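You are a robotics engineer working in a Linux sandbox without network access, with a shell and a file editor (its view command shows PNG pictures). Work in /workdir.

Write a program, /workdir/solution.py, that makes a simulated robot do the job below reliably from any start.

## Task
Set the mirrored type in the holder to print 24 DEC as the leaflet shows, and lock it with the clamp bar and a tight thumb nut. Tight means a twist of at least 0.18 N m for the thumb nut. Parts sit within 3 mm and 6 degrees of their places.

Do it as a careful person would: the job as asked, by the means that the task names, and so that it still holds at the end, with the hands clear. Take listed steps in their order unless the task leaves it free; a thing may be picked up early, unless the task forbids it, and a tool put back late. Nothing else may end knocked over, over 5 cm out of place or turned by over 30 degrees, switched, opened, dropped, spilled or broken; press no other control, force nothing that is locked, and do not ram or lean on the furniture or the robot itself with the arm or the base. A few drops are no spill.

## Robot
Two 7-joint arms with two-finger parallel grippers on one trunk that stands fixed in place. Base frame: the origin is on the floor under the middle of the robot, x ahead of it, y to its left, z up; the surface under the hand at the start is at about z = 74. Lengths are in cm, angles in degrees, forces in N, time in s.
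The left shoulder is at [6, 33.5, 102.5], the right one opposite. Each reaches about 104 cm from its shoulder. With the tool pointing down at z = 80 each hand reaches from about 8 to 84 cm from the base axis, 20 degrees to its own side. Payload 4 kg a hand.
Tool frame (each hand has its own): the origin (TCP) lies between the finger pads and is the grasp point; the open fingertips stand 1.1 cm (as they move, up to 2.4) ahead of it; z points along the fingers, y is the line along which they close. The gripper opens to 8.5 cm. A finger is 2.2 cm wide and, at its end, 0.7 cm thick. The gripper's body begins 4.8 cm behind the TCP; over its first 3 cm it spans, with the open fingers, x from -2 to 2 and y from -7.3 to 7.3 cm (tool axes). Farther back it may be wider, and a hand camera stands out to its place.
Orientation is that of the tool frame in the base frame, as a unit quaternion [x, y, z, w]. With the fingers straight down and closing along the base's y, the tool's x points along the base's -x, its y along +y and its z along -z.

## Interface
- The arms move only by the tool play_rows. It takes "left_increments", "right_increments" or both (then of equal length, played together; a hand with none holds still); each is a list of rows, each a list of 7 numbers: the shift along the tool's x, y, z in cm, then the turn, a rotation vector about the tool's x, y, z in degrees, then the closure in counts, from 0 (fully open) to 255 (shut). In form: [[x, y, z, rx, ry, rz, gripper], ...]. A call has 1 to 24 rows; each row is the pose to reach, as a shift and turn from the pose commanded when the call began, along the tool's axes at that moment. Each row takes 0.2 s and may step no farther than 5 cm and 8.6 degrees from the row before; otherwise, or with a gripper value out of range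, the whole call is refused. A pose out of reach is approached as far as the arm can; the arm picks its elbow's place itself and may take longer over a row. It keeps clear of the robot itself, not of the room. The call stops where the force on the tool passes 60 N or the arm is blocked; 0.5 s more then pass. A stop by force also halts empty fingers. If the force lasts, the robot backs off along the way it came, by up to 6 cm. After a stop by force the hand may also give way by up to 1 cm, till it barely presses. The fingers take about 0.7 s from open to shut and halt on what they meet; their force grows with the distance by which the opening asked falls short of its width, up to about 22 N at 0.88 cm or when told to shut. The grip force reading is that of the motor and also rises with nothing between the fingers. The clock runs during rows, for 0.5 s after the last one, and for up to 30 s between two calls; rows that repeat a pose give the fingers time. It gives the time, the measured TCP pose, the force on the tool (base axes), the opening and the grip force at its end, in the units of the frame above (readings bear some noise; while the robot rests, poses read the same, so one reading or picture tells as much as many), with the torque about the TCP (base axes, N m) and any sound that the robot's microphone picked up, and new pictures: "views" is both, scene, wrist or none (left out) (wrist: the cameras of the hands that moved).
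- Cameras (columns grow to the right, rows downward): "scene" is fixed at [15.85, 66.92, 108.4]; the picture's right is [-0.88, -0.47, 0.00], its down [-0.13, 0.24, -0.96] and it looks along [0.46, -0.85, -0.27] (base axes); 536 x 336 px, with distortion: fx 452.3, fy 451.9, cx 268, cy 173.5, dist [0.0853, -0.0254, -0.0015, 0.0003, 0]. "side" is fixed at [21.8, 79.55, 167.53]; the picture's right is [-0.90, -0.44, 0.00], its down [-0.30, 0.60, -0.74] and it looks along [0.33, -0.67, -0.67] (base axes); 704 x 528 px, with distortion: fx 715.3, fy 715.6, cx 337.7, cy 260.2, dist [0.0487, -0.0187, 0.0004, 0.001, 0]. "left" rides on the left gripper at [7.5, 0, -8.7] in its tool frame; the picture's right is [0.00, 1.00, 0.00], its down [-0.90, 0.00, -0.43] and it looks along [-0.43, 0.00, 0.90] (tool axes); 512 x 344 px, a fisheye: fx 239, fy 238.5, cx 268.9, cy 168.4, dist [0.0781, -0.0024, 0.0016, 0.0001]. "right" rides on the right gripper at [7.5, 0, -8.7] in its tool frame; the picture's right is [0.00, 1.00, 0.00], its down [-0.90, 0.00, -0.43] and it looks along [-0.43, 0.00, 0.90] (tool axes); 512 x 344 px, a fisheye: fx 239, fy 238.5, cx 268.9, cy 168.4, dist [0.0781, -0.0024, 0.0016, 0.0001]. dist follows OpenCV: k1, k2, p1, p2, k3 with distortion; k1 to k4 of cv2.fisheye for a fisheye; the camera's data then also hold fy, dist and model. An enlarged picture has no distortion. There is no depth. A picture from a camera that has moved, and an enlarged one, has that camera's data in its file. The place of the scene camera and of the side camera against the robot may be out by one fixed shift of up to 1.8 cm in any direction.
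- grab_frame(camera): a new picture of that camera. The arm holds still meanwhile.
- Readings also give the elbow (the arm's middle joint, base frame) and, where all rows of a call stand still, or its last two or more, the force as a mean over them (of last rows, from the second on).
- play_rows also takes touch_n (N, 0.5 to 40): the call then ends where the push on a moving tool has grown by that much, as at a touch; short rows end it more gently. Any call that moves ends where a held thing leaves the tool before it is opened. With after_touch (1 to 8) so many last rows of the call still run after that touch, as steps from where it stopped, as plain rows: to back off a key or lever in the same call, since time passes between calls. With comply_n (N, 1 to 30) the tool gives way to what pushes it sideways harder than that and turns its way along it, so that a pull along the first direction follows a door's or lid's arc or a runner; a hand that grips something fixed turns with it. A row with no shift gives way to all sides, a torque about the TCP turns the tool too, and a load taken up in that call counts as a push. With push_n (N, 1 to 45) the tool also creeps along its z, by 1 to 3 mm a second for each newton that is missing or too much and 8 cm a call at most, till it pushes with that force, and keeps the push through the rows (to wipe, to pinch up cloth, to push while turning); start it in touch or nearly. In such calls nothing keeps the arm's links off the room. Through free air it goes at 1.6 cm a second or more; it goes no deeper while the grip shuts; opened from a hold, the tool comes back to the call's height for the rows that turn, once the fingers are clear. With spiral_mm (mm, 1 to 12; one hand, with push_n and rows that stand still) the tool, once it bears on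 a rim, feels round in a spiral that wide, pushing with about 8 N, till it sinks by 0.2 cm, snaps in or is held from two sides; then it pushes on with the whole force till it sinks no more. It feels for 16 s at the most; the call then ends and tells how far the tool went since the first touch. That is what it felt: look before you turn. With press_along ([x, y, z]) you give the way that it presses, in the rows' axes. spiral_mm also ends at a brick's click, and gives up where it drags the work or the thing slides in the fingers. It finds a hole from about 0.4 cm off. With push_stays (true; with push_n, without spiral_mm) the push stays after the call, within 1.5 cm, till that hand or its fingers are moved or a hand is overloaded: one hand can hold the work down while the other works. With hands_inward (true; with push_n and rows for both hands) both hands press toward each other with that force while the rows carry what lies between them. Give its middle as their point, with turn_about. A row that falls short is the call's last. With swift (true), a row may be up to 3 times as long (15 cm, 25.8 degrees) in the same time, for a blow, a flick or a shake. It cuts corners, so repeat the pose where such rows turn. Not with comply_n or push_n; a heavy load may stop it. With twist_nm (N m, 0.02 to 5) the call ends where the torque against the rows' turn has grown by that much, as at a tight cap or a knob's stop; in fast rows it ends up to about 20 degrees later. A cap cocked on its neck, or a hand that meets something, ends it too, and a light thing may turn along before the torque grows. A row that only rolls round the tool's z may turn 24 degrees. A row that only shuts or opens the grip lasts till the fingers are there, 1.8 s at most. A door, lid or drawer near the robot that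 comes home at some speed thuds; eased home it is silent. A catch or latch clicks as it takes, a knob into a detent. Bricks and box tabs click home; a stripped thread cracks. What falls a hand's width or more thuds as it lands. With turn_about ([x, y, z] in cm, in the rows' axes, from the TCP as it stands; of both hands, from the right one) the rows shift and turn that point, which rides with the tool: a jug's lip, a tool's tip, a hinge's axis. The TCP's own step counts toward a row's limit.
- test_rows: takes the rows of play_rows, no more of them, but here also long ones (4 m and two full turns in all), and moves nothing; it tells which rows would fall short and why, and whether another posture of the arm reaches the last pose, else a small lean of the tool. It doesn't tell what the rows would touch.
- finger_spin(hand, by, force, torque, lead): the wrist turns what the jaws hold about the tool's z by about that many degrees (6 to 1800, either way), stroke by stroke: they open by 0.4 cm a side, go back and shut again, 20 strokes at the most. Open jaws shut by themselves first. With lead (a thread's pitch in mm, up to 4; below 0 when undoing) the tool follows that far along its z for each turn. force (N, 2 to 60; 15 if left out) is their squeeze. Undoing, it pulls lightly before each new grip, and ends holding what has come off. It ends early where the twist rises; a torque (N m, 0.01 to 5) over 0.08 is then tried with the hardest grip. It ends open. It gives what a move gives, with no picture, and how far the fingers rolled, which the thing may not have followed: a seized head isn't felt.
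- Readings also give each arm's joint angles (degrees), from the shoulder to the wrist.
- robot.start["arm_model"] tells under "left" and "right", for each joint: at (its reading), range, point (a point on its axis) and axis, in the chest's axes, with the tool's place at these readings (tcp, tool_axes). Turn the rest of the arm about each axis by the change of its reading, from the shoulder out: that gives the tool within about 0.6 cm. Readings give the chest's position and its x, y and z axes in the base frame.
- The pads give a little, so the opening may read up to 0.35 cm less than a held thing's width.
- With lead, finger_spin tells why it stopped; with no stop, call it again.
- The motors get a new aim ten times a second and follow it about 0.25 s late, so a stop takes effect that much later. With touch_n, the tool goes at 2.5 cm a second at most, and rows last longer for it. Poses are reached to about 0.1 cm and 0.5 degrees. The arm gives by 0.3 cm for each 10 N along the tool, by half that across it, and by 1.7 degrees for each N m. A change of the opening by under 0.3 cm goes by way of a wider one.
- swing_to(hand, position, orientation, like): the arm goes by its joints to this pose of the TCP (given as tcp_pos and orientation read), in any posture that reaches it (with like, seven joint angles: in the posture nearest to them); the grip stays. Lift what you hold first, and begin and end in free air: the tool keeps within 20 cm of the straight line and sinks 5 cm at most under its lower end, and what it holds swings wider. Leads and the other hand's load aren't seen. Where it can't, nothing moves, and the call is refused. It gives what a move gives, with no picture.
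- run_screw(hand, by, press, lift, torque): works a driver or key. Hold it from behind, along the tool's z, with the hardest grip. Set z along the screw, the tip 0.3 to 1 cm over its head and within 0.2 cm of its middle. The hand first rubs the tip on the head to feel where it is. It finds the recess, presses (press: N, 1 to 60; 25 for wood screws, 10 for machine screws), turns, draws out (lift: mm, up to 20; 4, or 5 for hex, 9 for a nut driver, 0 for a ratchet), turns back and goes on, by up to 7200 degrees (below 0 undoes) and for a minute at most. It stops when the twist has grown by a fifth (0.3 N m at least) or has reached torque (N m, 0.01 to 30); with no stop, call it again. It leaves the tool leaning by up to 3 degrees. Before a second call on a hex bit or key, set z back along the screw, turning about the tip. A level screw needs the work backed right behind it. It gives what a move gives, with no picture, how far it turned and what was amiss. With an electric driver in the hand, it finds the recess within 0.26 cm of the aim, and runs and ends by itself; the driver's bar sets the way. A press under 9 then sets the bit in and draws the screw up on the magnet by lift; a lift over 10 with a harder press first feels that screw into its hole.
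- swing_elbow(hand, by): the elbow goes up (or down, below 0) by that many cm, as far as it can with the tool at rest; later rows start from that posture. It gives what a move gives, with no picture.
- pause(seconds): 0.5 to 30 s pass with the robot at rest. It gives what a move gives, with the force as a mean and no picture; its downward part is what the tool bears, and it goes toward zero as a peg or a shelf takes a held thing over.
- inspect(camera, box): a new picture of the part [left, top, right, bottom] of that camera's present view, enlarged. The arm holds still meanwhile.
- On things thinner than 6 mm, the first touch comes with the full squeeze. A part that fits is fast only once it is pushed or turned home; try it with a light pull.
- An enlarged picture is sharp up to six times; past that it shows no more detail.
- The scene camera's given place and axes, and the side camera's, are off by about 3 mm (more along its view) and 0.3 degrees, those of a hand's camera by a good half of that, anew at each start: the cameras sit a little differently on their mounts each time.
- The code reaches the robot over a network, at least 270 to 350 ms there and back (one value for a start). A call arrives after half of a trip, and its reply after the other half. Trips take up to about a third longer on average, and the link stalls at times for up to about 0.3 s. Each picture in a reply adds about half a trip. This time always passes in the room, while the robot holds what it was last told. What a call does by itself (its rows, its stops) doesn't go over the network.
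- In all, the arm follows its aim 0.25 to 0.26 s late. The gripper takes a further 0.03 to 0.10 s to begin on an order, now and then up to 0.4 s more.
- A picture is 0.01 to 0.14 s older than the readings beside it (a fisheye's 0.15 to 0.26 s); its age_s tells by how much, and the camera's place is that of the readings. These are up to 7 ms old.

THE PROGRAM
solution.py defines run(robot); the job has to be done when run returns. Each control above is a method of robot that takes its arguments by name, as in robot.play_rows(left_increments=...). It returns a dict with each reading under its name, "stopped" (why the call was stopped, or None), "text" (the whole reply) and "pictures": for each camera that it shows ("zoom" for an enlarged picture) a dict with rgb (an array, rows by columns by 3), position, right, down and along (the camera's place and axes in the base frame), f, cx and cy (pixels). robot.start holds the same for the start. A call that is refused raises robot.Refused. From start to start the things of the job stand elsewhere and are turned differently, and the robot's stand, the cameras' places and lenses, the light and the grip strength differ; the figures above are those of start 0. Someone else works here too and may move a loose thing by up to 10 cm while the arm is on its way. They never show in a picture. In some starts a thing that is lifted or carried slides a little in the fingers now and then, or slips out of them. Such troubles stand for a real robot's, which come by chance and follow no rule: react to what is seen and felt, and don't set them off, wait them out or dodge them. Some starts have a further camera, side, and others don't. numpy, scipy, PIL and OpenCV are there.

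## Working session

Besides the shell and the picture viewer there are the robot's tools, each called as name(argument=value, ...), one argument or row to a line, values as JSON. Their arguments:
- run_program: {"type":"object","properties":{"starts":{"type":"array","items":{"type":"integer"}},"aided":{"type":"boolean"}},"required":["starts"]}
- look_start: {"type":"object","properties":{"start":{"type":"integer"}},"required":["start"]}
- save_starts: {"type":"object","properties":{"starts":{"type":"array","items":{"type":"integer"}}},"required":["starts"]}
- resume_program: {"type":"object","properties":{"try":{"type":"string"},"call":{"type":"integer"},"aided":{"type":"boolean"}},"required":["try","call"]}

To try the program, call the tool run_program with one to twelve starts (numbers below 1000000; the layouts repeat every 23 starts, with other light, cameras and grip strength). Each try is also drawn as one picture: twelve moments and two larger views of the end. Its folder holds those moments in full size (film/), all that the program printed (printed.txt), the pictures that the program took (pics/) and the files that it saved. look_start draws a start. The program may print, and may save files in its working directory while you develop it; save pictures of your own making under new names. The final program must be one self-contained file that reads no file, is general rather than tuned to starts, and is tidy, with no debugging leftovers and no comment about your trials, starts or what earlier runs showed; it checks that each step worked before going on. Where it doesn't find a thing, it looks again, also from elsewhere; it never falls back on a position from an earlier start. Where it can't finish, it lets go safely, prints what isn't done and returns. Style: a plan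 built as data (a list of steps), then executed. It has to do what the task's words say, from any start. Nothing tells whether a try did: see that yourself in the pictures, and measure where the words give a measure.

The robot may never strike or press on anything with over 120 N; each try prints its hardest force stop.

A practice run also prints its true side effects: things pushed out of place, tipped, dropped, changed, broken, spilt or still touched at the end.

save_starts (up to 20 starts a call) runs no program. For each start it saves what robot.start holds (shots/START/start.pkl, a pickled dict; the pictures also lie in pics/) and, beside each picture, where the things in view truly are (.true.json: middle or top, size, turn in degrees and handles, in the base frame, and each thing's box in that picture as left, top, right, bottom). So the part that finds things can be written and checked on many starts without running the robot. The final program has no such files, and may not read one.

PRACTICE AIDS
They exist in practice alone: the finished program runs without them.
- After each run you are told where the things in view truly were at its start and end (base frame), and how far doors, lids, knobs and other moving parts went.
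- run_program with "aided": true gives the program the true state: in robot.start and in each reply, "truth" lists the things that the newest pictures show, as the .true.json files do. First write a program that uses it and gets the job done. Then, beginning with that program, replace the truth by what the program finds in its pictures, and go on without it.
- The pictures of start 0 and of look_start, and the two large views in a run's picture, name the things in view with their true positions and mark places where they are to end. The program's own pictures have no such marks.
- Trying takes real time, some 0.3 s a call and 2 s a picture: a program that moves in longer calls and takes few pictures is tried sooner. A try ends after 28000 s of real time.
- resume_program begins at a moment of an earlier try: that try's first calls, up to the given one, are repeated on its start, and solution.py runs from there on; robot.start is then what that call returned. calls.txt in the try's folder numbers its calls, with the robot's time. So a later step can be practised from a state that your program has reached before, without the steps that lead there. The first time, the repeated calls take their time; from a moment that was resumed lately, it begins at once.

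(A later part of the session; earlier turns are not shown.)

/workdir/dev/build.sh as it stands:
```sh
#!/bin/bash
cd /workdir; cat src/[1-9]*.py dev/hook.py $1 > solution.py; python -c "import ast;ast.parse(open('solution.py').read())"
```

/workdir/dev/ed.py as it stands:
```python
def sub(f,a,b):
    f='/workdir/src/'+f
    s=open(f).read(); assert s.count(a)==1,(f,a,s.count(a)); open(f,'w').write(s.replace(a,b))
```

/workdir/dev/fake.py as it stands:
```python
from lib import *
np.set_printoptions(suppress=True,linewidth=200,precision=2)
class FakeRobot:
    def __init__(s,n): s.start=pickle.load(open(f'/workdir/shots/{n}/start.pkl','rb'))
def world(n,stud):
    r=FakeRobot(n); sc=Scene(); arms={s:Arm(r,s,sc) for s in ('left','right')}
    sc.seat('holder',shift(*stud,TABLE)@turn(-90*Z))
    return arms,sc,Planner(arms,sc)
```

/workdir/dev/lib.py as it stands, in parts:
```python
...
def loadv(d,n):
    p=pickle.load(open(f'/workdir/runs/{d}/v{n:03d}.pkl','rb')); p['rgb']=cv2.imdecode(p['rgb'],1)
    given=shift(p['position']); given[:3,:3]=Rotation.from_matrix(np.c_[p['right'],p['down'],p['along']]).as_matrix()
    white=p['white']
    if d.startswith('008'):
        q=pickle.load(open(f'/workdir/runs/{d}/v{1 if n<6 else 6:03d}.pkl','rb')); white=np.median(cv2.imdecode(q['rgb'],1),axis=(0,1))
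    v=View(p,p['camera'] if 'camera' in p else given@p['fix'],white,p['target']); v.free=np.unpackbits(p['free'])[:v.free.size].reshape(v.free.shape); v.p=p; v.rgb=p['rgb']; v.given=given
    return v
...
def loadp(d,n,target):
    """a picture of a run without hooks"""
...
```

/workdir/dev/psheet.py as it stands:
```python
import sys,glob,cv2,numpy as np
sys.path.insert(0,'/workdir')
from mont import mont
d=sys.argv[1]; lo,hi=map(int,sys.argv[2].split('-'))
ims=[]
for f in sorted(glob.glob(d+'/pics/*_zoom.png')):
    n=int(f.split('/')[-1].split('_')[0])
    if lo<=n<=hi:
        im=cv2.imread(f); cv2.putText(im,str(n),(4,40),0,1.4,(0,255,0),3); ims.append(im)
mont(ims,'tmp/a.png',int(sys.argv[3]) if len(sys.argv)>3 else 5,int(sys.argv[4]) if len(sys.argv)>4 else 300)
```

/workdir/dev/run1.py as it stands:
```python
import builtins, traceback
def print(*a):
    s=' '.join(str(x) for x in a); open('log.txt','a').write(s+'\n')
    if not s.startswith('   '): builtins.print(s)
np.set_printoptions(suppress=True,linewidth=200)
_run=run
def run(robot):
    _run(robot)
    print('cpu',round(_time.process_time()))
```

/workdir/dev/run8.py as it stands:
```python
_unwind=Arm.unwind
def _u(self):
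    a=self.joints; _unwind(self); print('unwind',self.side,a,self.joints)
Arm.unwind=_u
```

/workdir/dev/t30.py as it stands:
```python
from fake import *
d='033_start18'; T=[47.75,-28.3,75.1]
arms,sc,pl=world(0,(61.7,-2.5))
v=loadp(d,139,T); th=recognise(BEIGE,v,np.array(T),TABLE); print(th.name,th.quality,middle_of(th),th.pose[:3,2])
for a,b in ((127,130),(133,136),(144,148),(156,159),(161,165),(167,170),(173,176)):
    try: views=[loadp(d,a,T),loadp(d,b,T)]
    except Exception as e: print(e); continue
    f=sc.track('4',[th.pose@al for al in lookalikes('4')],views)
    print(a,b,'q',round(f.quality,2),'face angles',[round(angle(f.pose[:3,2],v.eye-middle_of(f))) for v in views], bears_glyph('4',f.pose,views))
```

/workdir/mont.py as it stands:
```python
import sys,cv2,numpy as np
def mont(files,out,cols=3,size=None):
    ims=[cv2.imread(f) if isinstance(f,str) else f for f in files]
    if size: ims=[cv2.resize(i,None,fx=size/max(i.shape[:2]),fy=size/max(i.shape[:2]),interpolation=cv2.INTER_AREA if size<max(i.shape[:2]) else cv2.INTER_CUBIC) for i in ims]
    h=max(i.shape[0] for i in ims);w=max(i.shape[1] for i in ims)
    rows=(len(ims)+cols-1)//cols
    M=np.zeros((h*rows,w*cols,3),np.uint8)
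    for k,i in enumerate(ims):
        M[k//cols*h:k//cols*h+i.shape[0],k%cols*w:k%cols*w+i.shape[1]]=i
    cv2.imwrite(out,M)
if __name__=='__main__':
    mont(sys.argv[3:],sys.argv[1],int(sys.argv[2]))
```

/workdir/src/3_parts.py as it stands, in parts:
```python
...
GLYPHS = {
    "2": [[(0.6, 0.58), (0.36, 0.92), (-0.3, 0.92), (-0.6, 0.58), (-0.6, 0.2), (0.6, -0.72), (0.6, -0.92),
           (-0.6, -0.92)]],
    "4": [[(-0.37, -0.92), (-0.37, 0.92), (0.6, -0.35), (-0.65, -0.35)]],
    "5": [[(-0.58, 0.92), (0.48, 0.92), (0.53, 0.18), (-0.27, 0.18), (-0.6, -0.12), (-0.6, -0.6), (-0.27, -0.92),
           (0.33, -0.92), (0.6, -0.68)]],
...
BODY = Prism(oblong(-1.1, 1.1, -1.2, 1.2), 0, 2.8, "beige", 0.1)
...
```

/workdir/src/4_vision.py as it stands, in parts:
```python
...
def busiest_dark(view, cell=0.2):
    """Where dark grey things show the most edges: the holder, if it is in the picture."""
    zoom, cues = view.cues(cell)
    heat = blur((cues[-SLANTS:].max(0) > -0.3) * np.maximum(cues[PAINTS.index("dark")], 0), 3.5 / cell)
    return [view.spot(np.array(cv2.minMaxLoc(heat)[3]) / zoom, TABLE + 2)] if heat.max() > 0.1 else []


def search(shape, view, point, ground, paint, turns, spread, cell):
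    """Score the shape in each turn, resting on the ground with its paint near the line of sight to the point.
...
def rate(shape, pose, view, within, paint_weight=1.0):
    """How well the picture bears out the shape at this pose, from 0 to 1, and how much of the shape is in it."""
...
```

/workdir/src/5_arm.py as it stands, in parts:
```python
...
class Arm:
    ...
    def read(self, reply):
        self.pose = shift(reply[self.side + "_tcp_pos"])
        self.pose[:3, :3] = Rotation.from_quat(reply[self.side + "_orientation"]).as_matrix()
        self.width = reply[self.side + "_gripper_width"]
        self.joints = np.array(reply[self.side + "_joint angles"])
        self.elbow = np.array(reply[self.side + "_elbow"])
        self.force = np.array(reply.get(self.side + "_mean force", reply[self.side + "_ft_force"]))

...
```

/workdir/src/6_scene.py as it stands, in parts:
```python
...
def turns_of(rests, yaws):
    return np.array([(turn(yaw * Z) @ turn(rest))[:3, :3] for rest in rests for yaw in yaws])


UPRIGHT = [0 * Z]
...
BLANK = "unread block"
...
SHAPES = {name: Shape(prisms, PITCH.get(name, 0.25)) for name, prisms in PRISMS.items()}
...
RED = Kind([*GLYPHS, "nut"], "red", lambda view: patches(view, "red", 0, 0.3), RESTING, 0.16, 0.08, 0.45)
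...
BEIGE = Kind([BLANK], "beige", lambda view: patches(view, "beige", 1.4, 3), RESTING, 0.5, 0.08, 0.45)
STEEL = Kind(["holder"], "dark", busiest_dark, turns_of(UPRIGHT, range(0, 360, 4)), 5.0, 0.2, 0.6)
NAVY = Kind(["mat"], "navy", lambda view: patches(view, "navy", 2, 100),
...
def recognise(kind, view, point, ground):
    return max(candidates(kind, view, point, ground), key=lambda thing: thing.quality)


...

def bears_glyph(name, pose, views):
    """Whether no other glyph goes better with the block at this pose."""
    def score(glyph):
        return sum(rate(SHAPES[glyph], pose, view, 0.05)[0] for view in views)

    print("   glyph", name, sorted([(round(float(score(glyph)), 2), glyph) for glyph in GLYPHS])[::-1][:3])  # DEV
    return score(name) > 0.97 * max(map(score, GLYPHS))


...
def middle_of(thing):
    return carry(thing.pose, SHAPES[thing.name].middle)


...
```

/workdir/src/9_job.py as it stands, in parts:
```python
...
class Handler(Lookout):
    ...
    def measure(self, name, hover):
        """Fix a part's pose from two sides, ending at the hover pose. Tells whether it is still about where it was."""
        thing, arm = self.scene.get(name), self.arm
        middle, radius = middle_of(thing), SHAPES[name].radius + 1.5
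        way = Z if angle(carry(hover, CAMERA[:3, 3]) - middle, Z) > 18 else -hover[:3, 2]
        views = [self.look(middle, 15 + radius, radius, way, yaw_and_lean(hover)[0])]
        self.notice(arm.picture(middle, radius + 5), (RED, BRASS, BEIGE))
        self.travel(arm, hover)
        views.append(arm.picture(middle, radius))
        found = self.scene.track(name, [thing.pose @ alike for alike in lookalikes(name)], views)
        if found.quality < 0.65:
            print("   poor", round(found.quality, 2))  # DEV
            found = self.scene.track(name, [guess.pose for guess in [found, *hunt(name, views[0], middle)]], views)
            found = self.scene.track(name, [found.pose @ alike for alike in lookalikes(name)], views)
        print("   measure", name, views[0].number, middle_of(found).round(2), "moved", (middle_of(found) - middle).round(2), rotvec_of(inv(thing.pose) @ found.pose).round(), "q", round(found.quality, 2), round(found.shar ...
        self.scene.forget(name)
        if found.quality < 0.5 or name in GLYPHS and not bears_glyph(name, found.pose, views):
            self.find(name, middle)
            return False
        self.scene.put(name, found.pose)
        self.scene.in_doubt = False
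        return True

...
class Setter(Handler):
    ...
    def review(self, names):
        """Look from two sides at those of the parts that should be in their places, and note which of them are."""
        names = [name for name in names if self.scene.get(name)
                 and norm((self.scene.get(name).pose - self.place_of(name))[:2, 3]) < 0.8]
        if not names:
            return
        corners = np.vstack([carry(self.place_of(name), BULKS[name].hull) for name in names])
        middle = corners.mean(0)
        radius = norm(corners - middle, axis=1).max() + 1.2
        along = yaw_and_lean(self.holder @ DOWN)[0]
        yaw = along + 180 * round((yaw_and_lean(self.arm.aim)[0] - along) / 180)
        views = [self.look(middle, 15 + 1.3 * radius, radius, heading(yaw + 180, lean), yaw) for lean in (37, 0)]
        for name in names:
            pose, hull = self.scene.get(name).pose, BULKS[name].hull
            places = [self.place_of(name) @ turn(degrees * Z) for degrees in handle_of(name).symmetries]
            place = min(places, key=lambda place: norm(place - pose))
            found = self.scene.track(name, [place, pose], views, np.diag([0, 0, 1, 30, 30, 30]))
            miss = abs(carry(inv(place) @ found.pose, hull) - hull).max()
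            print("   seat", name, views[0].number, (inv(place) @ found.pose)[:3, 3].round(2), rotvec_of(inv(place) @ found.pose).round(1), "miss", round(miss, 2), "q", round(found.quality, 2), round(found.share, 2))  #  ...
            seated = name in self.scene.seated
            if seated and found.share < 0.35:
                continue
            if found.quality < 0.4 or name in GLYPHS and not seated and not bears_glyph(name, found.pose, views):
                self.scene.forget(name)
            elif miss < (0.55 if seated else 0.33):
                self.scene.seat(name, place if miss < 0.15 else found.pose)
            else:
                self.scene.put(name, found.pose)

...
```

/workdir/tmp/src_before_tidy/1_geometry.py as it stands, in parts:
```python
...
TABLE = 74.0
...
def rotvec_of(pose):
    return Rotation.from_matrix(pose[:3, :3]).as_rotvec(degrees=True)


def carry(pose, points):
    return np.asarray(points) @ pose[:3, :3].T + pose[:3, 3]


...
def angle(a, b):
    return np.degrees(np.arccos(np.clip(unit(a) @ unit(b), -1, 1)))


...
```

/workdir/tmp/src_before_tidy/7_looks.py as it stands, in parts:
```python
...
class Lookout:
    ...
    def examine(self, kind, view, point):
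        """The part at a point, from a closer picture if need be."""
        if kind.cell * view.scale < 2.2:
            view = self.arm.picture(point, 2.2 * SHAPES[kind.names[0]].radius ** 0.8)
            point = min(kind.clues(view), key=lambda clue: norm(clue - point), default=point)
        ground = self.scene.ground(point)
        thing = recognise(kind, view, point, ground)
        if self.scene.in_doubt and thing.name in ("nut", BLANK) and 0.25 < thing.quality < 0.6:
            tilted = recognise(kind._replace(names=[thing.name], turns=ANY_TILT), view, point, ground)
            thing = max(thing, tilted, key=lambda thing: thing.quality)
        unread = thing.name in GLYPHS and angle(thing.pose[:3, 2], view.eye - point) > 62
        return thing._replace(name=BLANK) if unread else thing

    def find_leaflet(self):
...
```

View /workdir/tmp/a.png

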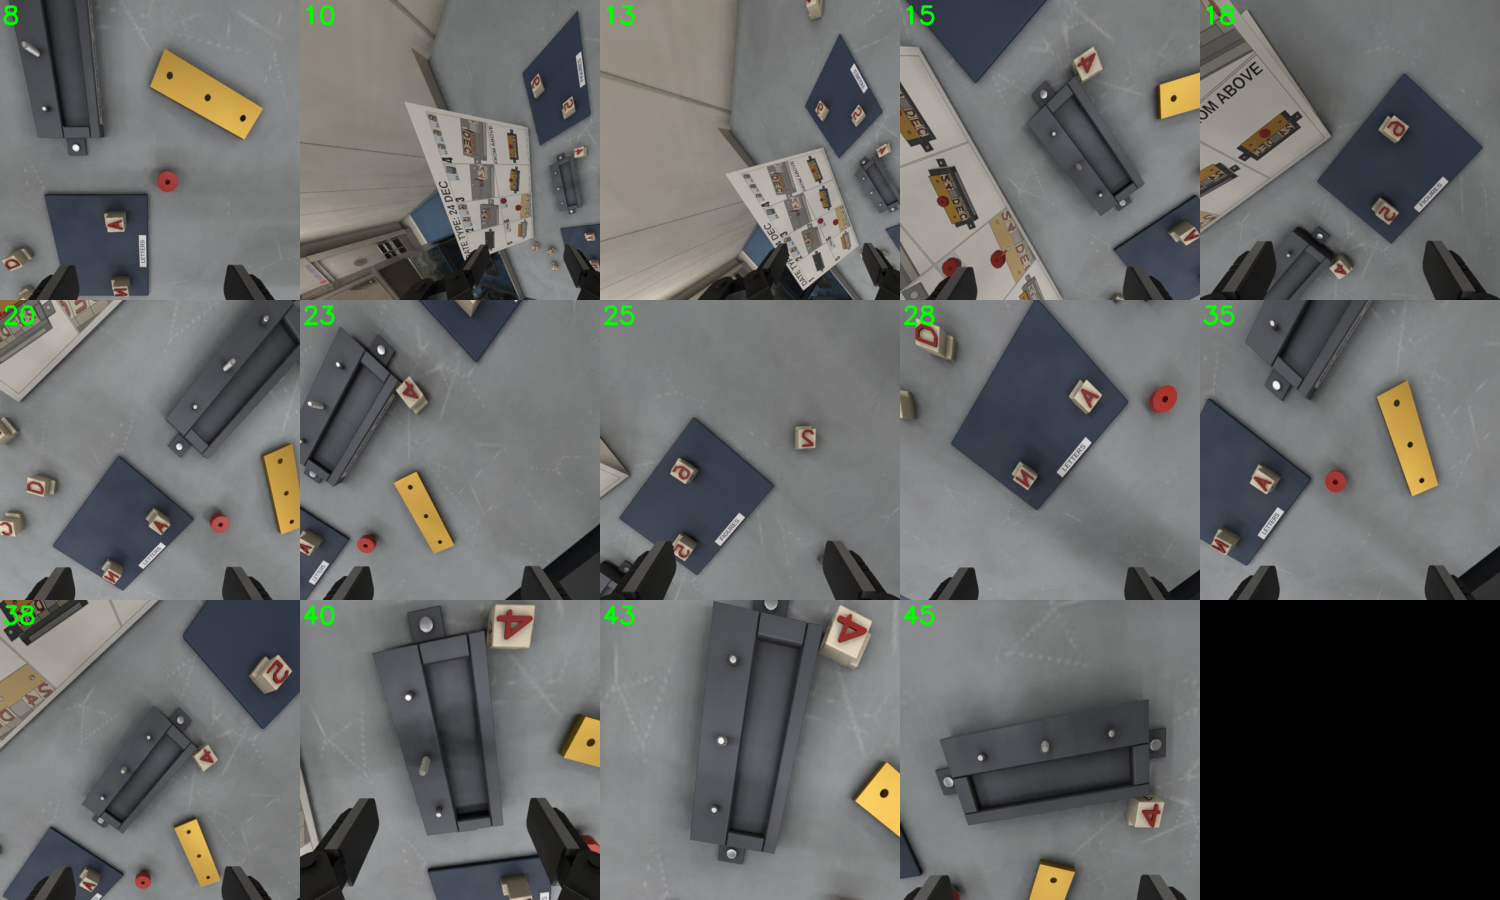

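```bash
cd /workdir && grep "seen [0-9]* holder" runs/0{2,3}*/log.txt | awk '$(NF-1)<0.8' | cut -c1-140; cd dev; cat > t32.py <<'EOF'
from fake import *
d='033_start21'
for n,T in ((15,(62,2,74)),(18,(64,-14,74)),(20,(64,18,74)),(23,(48,0,74)),(38,(62,2,74))):
    v=loadp(d,n,T)
    for p in busiest_dark(v):
        t0=time.time(); th=recognise(STEEL,v,p,TABLE); print(n,p,middle_of(th),rotvec_of(th.pose),round(th.quality,2),round(th.share,2),round(time.time()-t0,1))
EOF
python t32.py
```

```text
runs/020_start27/log.txt:   seen 3 holder [69.7 -8.4 76.4] 0.69 0.93
runs/025_start51/log.txt:   seen 3 holder [64.8 -3.5 76.5] 0.65 1.0
runs/031_start100/log.txt:   seen 3 holder [64.9 -4.4 76.4] 0.66 0.96
runs/031_start147/log.txt:   seen 3 holder [59.5 11.3 76.5] 0.55 1.0
runs/031_start147/log.txt:   seen 4 holder [57.5  7.2 76.4] 0.36 0.37
runs/031_start147/log.txt:   seen 5 holder [59.6 12.2 76.6] 0.76 1.0
runs/034_start18/log.txt:   seen 4 holder [60.  -4.5 76.4] 0.64 0.95
15 [58.86  1.88 76.  ] [59.95  6.24 76.44] [  0.25   0.27 -89.96] 0.59 1.0 0.4
18 [58.76 10.95 76.  ] [61.27  7.33 76.38] [ -0.1   -0.1  -99.06] 0.39 0.93 0.4
20 [56.93  0.95 76.  ] [59.89  5.25 76.37] [ -0.16   0.01 -89.53] 0.53 0.88 0.3
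23 [58.52  1.46 76.  ] [59.92  6.42 76.41] [  0.34  -0.16 -89.79] 0.59 0.97 0.4
38 [59.87  2.06 76.  ] [59.88  6.38 76.48] [  0.25   0.19 -89.86] 0.58 1.0 0.3
```

```bash
cd /workdir/dev; cat > t32.py <<'EOF'
from fake import *
import re,os
cases=[]
for f in sorted(glob.glob('/workdir/runs/0[23]*/log.txt')):
    d=f.split('/')[-2]; txt=open(f).read()
    m=re.search(r'seen (\d+) holder',txt); h=re.search(r'holder \[ *([\d.-]+) +([\d.-]+) +74',txt)
    if m and h and os.path.exists(f'/workdir/runs/{d}/v{int(m[1]):03d}.pkl'): cases.append((d,lambda d=d,n=int(m[1]):loadv(d,n),(float(h[1]),float(h[2]))))
for n,T in ((15,(62,2,74)),(18,(64,-14,74)),(20,(64,18,74)),(23,(48,0,74)),(38,(62,2,74))):
    cases.append(('033_21_%d'%n,lambda n=n,T=T:loadp('033_start21',n,T),(61.67,7.5)))
for d,f,stud in cases:
    v=f(); out=[]
    for p in busiest_dark(v):
        for spread in (5,9):
            t0=time.time(); th=recognise(STEEL._replace(spread=spread),v,p,TABLE); out.append('%s err %.1f q %.2f sh %.2f t %.1f'%(spread,norm(th.pose[:2,3]-stud),th.quality,th.share,time.time()-t0))
        print(d,'clue off',(p[:2]-stud+[1.8,0]).round(1),' | '.join(out))
EOF
python t32.py
```

```text
020_start24 clue off [-0.7 -4.5] 5 err 0.3 q 0.89 sh 1.00 t 0.4 | 9 err 0.3 q 0.89 sh 1.00 t 0.9
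020_start25 clue off [-1.  -2.5] 5 err 0.2 q 0.89 sh 1.00 t 0.5 | 9 err 0.2 q 0.89 sh 1.00 t 1.1
020_start27 clue off [-1.7 -4.7] 5 err 0.9 q 0.68 sh 0.93 t 0.5 | 9 err 0.1 q 0.86 sh 0.96 t 1.1
020_start29 clue off [-0.9 -4.6] 5 err 0.0 q 0.89 sh 1.00 t 0.4 | 9 err 0.0 q 0.89 sh 1.00 t 1.1
020_start30 clue off [-0.6  3.2] 5 err 0.1 q 0.87 sh 1.00 t 0.4 | 9 err 0.1 q 0.87 sh 1.00 t 0.9
020_start31 clue off [-1.3 -4.1] 5 err 0.2 q 0.88 sh 1.00 t 0.5 | 9 err 0.2 q 0.88 sh 1.00 t 1.0
020_start32 clue off [-0.6 -4.8] 5 err 0.1 q 0.89 sh 1.00 t 0.4 | 9 err 0.1 q 0.89 sh 1.00 t 1.2
020_start34 clue off [-0.4 -3.9] 5 err 0.1 q 0.87 sh 1.00 t 0.5 | 9 err 0.1 q 0.87 sh 1.00 t 1.0
022_start29 clue off [-0.9 -4.4] 5 err 0.0 q 0.89 sh 1.00 t 0.5 | 9 err 0.0 q 0.89 sh 1.00 t 1.0
022_start31 clue off [-1.3 -4.2] 5 err 0.2 q 0.88 sh 1.00 t 0.5 | 9 err 0.2 q 0.88 sh 1.00 t 1.3
023_start23 clue off [-1.4 -3.8] 5 err 0.0 q 0.91 sh 1.00 t 0.4 | 9 err 0.0 q 0.91 sh 1.00 t 1.1
023_start26 clue off [-1.2 -3.9] 5 err 0.2 q 0.84 sh 1.00 t 0.5 | 9 err 0.2 q 0.84 sh 1.00 t 1.0
023_start28 clue off [-0.8 -4.3] 5 err 0.2 q 0.87 sh 1.00 t 0.5 | 9 err 0.2 q 0.87 sh 1.00 t 1.0
023_start33 clue off [-1.1 -4.6] 5 err 0.1 q 0.90 sh 1.00 t 0.4 | 9 err 0.1 q 0.90 sh 1.00 t 0.9
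025_start46 clue off [-1.  -4.4] 5 err 0.2 q 0.89 sh 1.00 t 0.5 | 9 err 0.2 q 0.89 sh 1.00 t 0.9
025_start49 clue off [-1.2 -4.2] 5 err 0.1 q 0.89 sh 1.00 t 0.4 | 9 err 0.1 q 0.89 sh 1.00 t 1.1
025_start51 clue off [-1.3 -4.5] 5 err 1.0 q 0.65 sh 1.00 t 0.4 | 9 err 0.2 q 0.90 sh 1.00 t 1.0
025_start56 clue off [-0.7  1.6] 5 err 0.3 q 0.91 sh 1.00 t 0.5 | 9 err 0.3 q 0.91 sh 1.00 t 1.0
026_start47 clue off [-0.6 -4.3] 5 err 0.2 q 0.86 sh 1.00 t 0.4 | 9 err 0.2 q 0.86 sh 1.00 t 0.8
026_start48 clue off [-1.6 -3.3] 5 err 0.0 q 0.88 sh 1.00 t 0.3 | 9 err 0.0 q 0.88 sh 1.00 t 0.8
026_start52 clue off [-1.2 -5.2] 5 err 0.3 q 0.87 sh 1.00 t 0.4 | 9 err 0.3 q 0.87 sh 1.00 t 0.9
026_start53 clue off [-0.4  3. ] 5 err 0.2 q 0.86 sh 1.00 t 0.3 | 9 err 0.2 q 0.86 sh 1.00 t 0.8
027_start50 clue off [-1.8 -3.8] 5 err 0.3 q 0.89 sh 0.98 t 0.4 | 9 err 0.3 q 0.89 sh 0.98 t 0.9
027_start54 clue off [-1.2 -4.4] 5 err 0.3 q 0.88 sh 1.00 t 0.4 | 9 err 0.3 q 0.88 sh 1.00 t 1.0
027_start57 clue off [-0.  -4.2] 5 err 0.3 q 0.85 sh 1.00 t 0.4 | 9 err 0.3 q 0.85 sh 1.00 t 0.8
027_start70 clue off [-1.  -4.6] 5 err 0.1 q 0.87 sh 1.00 t 0.3 | 9 err 0.1 q 0.87 sh 1.00 t 0.9
028_start57 clue off [ 0.1 -4.2] 5 err 0.3 q 0.85 sh 1.00 t 0.4 | 9 err 0.3 q 0.85 sh 1.00 t 1.0
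031_start100 clue off [-1.3 -6. ] 5 err 2.0 q 0.66 sh 0.96 t 0.5 | 9 err 0.1 q 0.91 sh 1.00 t 1.1
031_start103 clue off [-0.8 -4.9] 5 err 0.2 q 0.87 sh 1.00 t 0.4 | 9 err 0.2 q 0.87 sh 1.00 t 1.0
031_start145 clue off [-0.3  2.9] 5 err 0.2 q 0.90 sh 1.00 t 0.4 | 9 err 0.2 q 0.90 sh 1.00 t 1.0
031_start147 clue off [-0.9 -5.7] 5 err 1.2 q 0.55 sh 1.00 t 0.4 | 9 err 0.3 q 0.77 sh 1.00 t 1.0
031_start148 clue off [-0.9 -4.5] 5 err 0.1 q 0.90 sh 1.00 t 0.4 | 9 err 0.1 q 0.90 sh 1.00 t 1.1
031_start164 clue off [-1.7 -4.4] 5 err 0.2 q 0.88 sh 1.00 t 0.4 | 9 err 0.2 q 0.88 sh 1.00 t 1.0
031_start57 clue off [-0.4 -4.9] 5 err 0.3 q 0.86 sh 1.00 t 0.4 | 9 err 0.3 q 0.86 sh 1.00 t 0.9
031_start93 clue off [-0.3 -3.7] 5 err 0.2 q 0.86 sh 1.00 t 0.4 | 9 err 0.2 q 0.86 sh 1.00 t 0.9
034_start18 clue off [-1.4 -5.9] 5 err 2.0 q 0.64 sh 0.95 t 0.5 | 9 err 0.2 q 0.90 sh 1.00 t 1.2
034_start20 clue off [-0.2 -2.9] 5 err 0.3 q 0.86 sh 1.00 t 0.5 | 9 err 0.3 q 0.86 sh 1.00 t 1.2
034_start21 clue off [-0.7 -4.7] 5 err 0.2 q 0.86 sh 1.00 t 0.5 | 9 err 0.2 q 0.86 sh 1.00 t 1.1
033_21_15 clue off [-1.  -5.6] 5 err 1.3 q 0.59 sh 1.00 t 0.5 | 9 err 0.1 q 0.77 sh 1.00 t 1.1
033_21_18 clue off [-1.1  3.4] 5 err 1.5 q 0.39 sh 0.93 t 0.5 | 9 err 1.5 q 0.39 sh 0.93 t 1.3
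033_21_20 clue off [-2.9 -6.6] 5 err 2.2 q 0.53 sh 0.88 t 0.5 | 9 err 0.2 q 0.79 sh 0.98 t 1.4
033_21_23 clue off [-1.3 -6. ] 5 err 1.1 q 0.59 sh 0.97 t 0.5 | 9 err 0.2 q 0.78 sh 0.96 t 1.1
033_21_38 clue off [-0.  -5.4] 5 err 1.1 q 0.58 sh 1.00 t 0.4 | 9 err 0.1 q 0.77 sh 1.00 t 1.0
```

```bash
cd /workdir && ls runs/033_start20/pics | grep png | sed 's/_zoom.png//' | tr '\n' ' '; python dev/psheet.py runs/033_start20 215-275 6 250
```

```text
000_left.png 000_right.png 000_scene.png 000_side.png 006 009 011 014 016 019 021 024 026 029 030 031 032 033 036 037 038 039 042 044 045 051 055 057 060 063 065 068 069 071 073 074 075 076 077 080 081 082 085 087 089 091 100 102 116 118 120 121 124 132 134 147 151 153 154 156 167 169 180 182 186 187 189 198 200 210 212 215 216 218 231 232 234 236 239 240 242 244 245 247 258 260 270 272 274 275 278 286 288 291 299 301 303 305 309 310 312 320 332 334 336 337 339 349 359 360 362 378 380 
```

View /workdir/tmp/a.png

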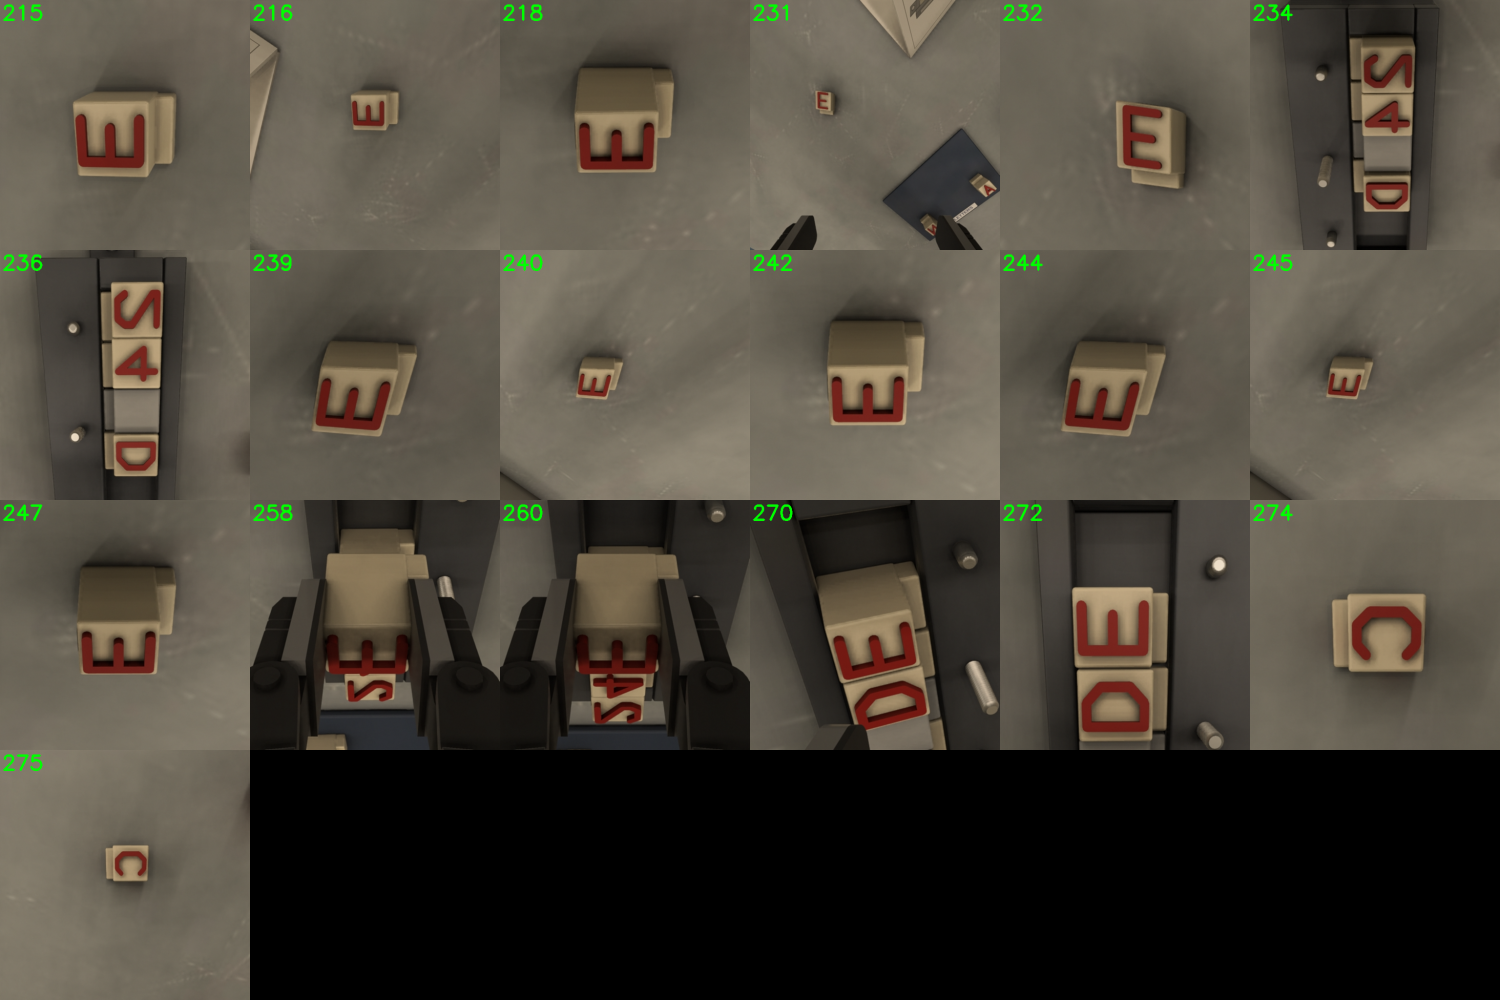

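```bash
cd /workdir/dev && python - <<'EOF'
from ed import sub
sub('6_scene.py','turns_of(UPRIGHT, range(0, 360, 4)), 5.0, 0.2, 0.6)','turns_of(UPRIGHT, range(0, 360, 4)), 9.0, 0.2, 0.6)')
sub('6_scene.py','''def bears_glyph(name, pose, views):
    """Whether no other glyph goes better with the block at this pose."""
    def score(glyph):
        return sum(rate(SHAPES[glyph], pose, view, 0.05)[0] for view in views)

''','''def shows_face(view, pose):
    """Whether a block at this pose turns enough of its face to the camera for its glyph to be read."""
    return angle(pose[:3, 2], view.eye - carry(pose, BODY.high * Z)) < 65


def may_bear(name, pose, views):
    """Whether no other glyph goes better with the block at this pose, in those views that show its face."""
    def score(glyph):
        return sum(rate(SHAPES[glyph], pose, view, 0.05)[0] for view in views if shows_face(view, pose))

''')
sub('6_scene.py','return score(name) > 0.97 * max(map(score, GLYPHS))','return score(name) >= 0.97 * max(map(score, GLYPHS))')
sub('7_looks.py','''        unread = thing.name in GLYPHS and angle(thing.pose[:3, 2], view.eye - point) > 62
        return thing._replace(name=BLANK) if unread else thing
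''','''        return thing._replace(name=BLANK) if thing.name in GLYPHS and not shows_face(view, thing.pose) else thing
''')
sub('9_job.py','name in GLYPHS and not bears_glyph(name, found.pose, views):\n            self.find','name in GLYPHS and not may_bear(name, found.pose, views):\n            self.find')
sub('9_job.py','not seated and not bears_glyph(name','not seated and not may_bear(name')
EOF
sed -i 's/bears_glyph/may_bear/' t30.py; python t30.py; grep -n "read_blanks" -A8 ../src/7_looks.py | head -14; python - <<'EOF'
from fake import *
d='034_start18'; T=np.array([47.75,-28.3,75.1])
v=loadv(d,47); 
for k in (RED,BEIGE):
  for p in k.clues(v):
    th=recognise(k,v,p,TABLE); print(th.name,round(th.quality,2),middle_of(th),th.pose[:3,2],angle(th.pose[:3,2],v.eye-p),angle(th.pose[:3,2],v.eye-carry(th.pose,2.8*Z)))
EOF
```

```text
unread block 0.8986310414253799 [ 47.57 -28.57  75.11] [-0.99  0.16  0.03]
   glyph 4 [(0.0, 'N'), (0.0, 'E'), (0.0, 'D')]
127 130 q 0.81 face angles [89, 107] True
   glyph 4 [(0.0, 'N'), (0.0, 'E'), (0.0, 'D')]
133 136 q 0.73 face angles [89, 113] True
   glyph 4 [(0.0, 'N'), (0.0, 'E'), (0.0, 'D')]
144 148 q 0.78 face angles [89, 107] True
   glyph 4 [(0.0, 'N'), (0.0, 'E'), (0.0, 'D')]
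156 159 q 0.8 face angles [90, 107] True
   glyph 4 [(0.0, 'N'), (0.0, 'E'), (0.0, 'D')]
161 165 q 0.75 face angles [89, 113] True
   glyph 4 [(0.71, '4'), (0.37, 'A'), (0.36, '2')]
167 170 q 0.72 face angles [89, 60] True
   glyph 4 [(0.0, 'N'), (0.0, 'E'), (0.0, 'D')]
173 176 q 0.75 face angles [90, 107] True
155:    def read_blanks(self):
156-        """Look at the face of each block whose glyph has not shown yet."""
157-        for thing in [thing for thing in self.scene.things if thing.name == BLANK]:
158-            self.scene.drop(thing)
159-            self.notice(self.look_at(middle_of(thing), 20, 7, unit(thing.pose[:3, 2] + 1.05 * Z)))
160-
161-    def find(self, name, near=None):
162-        """Look for a part: round the given place, on the holder, then all over the table from several sides.
163-
--
181:                self.read_blanks()
182-            blank = self.scene.get(BLANK)
183-            if not self.scene.get(name) and name in GLYPHS and blank and blank.pose[2, 2] < 0.7:
184-                self.scene.put(name, blank.pose)
4 0.81 [ 47.74 -28.25  75.11] [-0.99  0.16 -0.02] 66.15879856966326 66.08065527598261
unread block 0.64 [ 48.01 -28.12  75.77] [-0.27  0.01  0.96] 14.656684166470267 15.036329400298216
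```

```bash
cd /workdir && python dev/final.py tmp/final_v2.py && dev/build.sh "dev/run1.py dev/run8.py" && df -h /workdir | tail -1
```

```text
unused ['_', 'run']
undefined []
unused local reaches {'self'}
1765 lines
/dev/vda        252G  7.4G   74G  10% /
```

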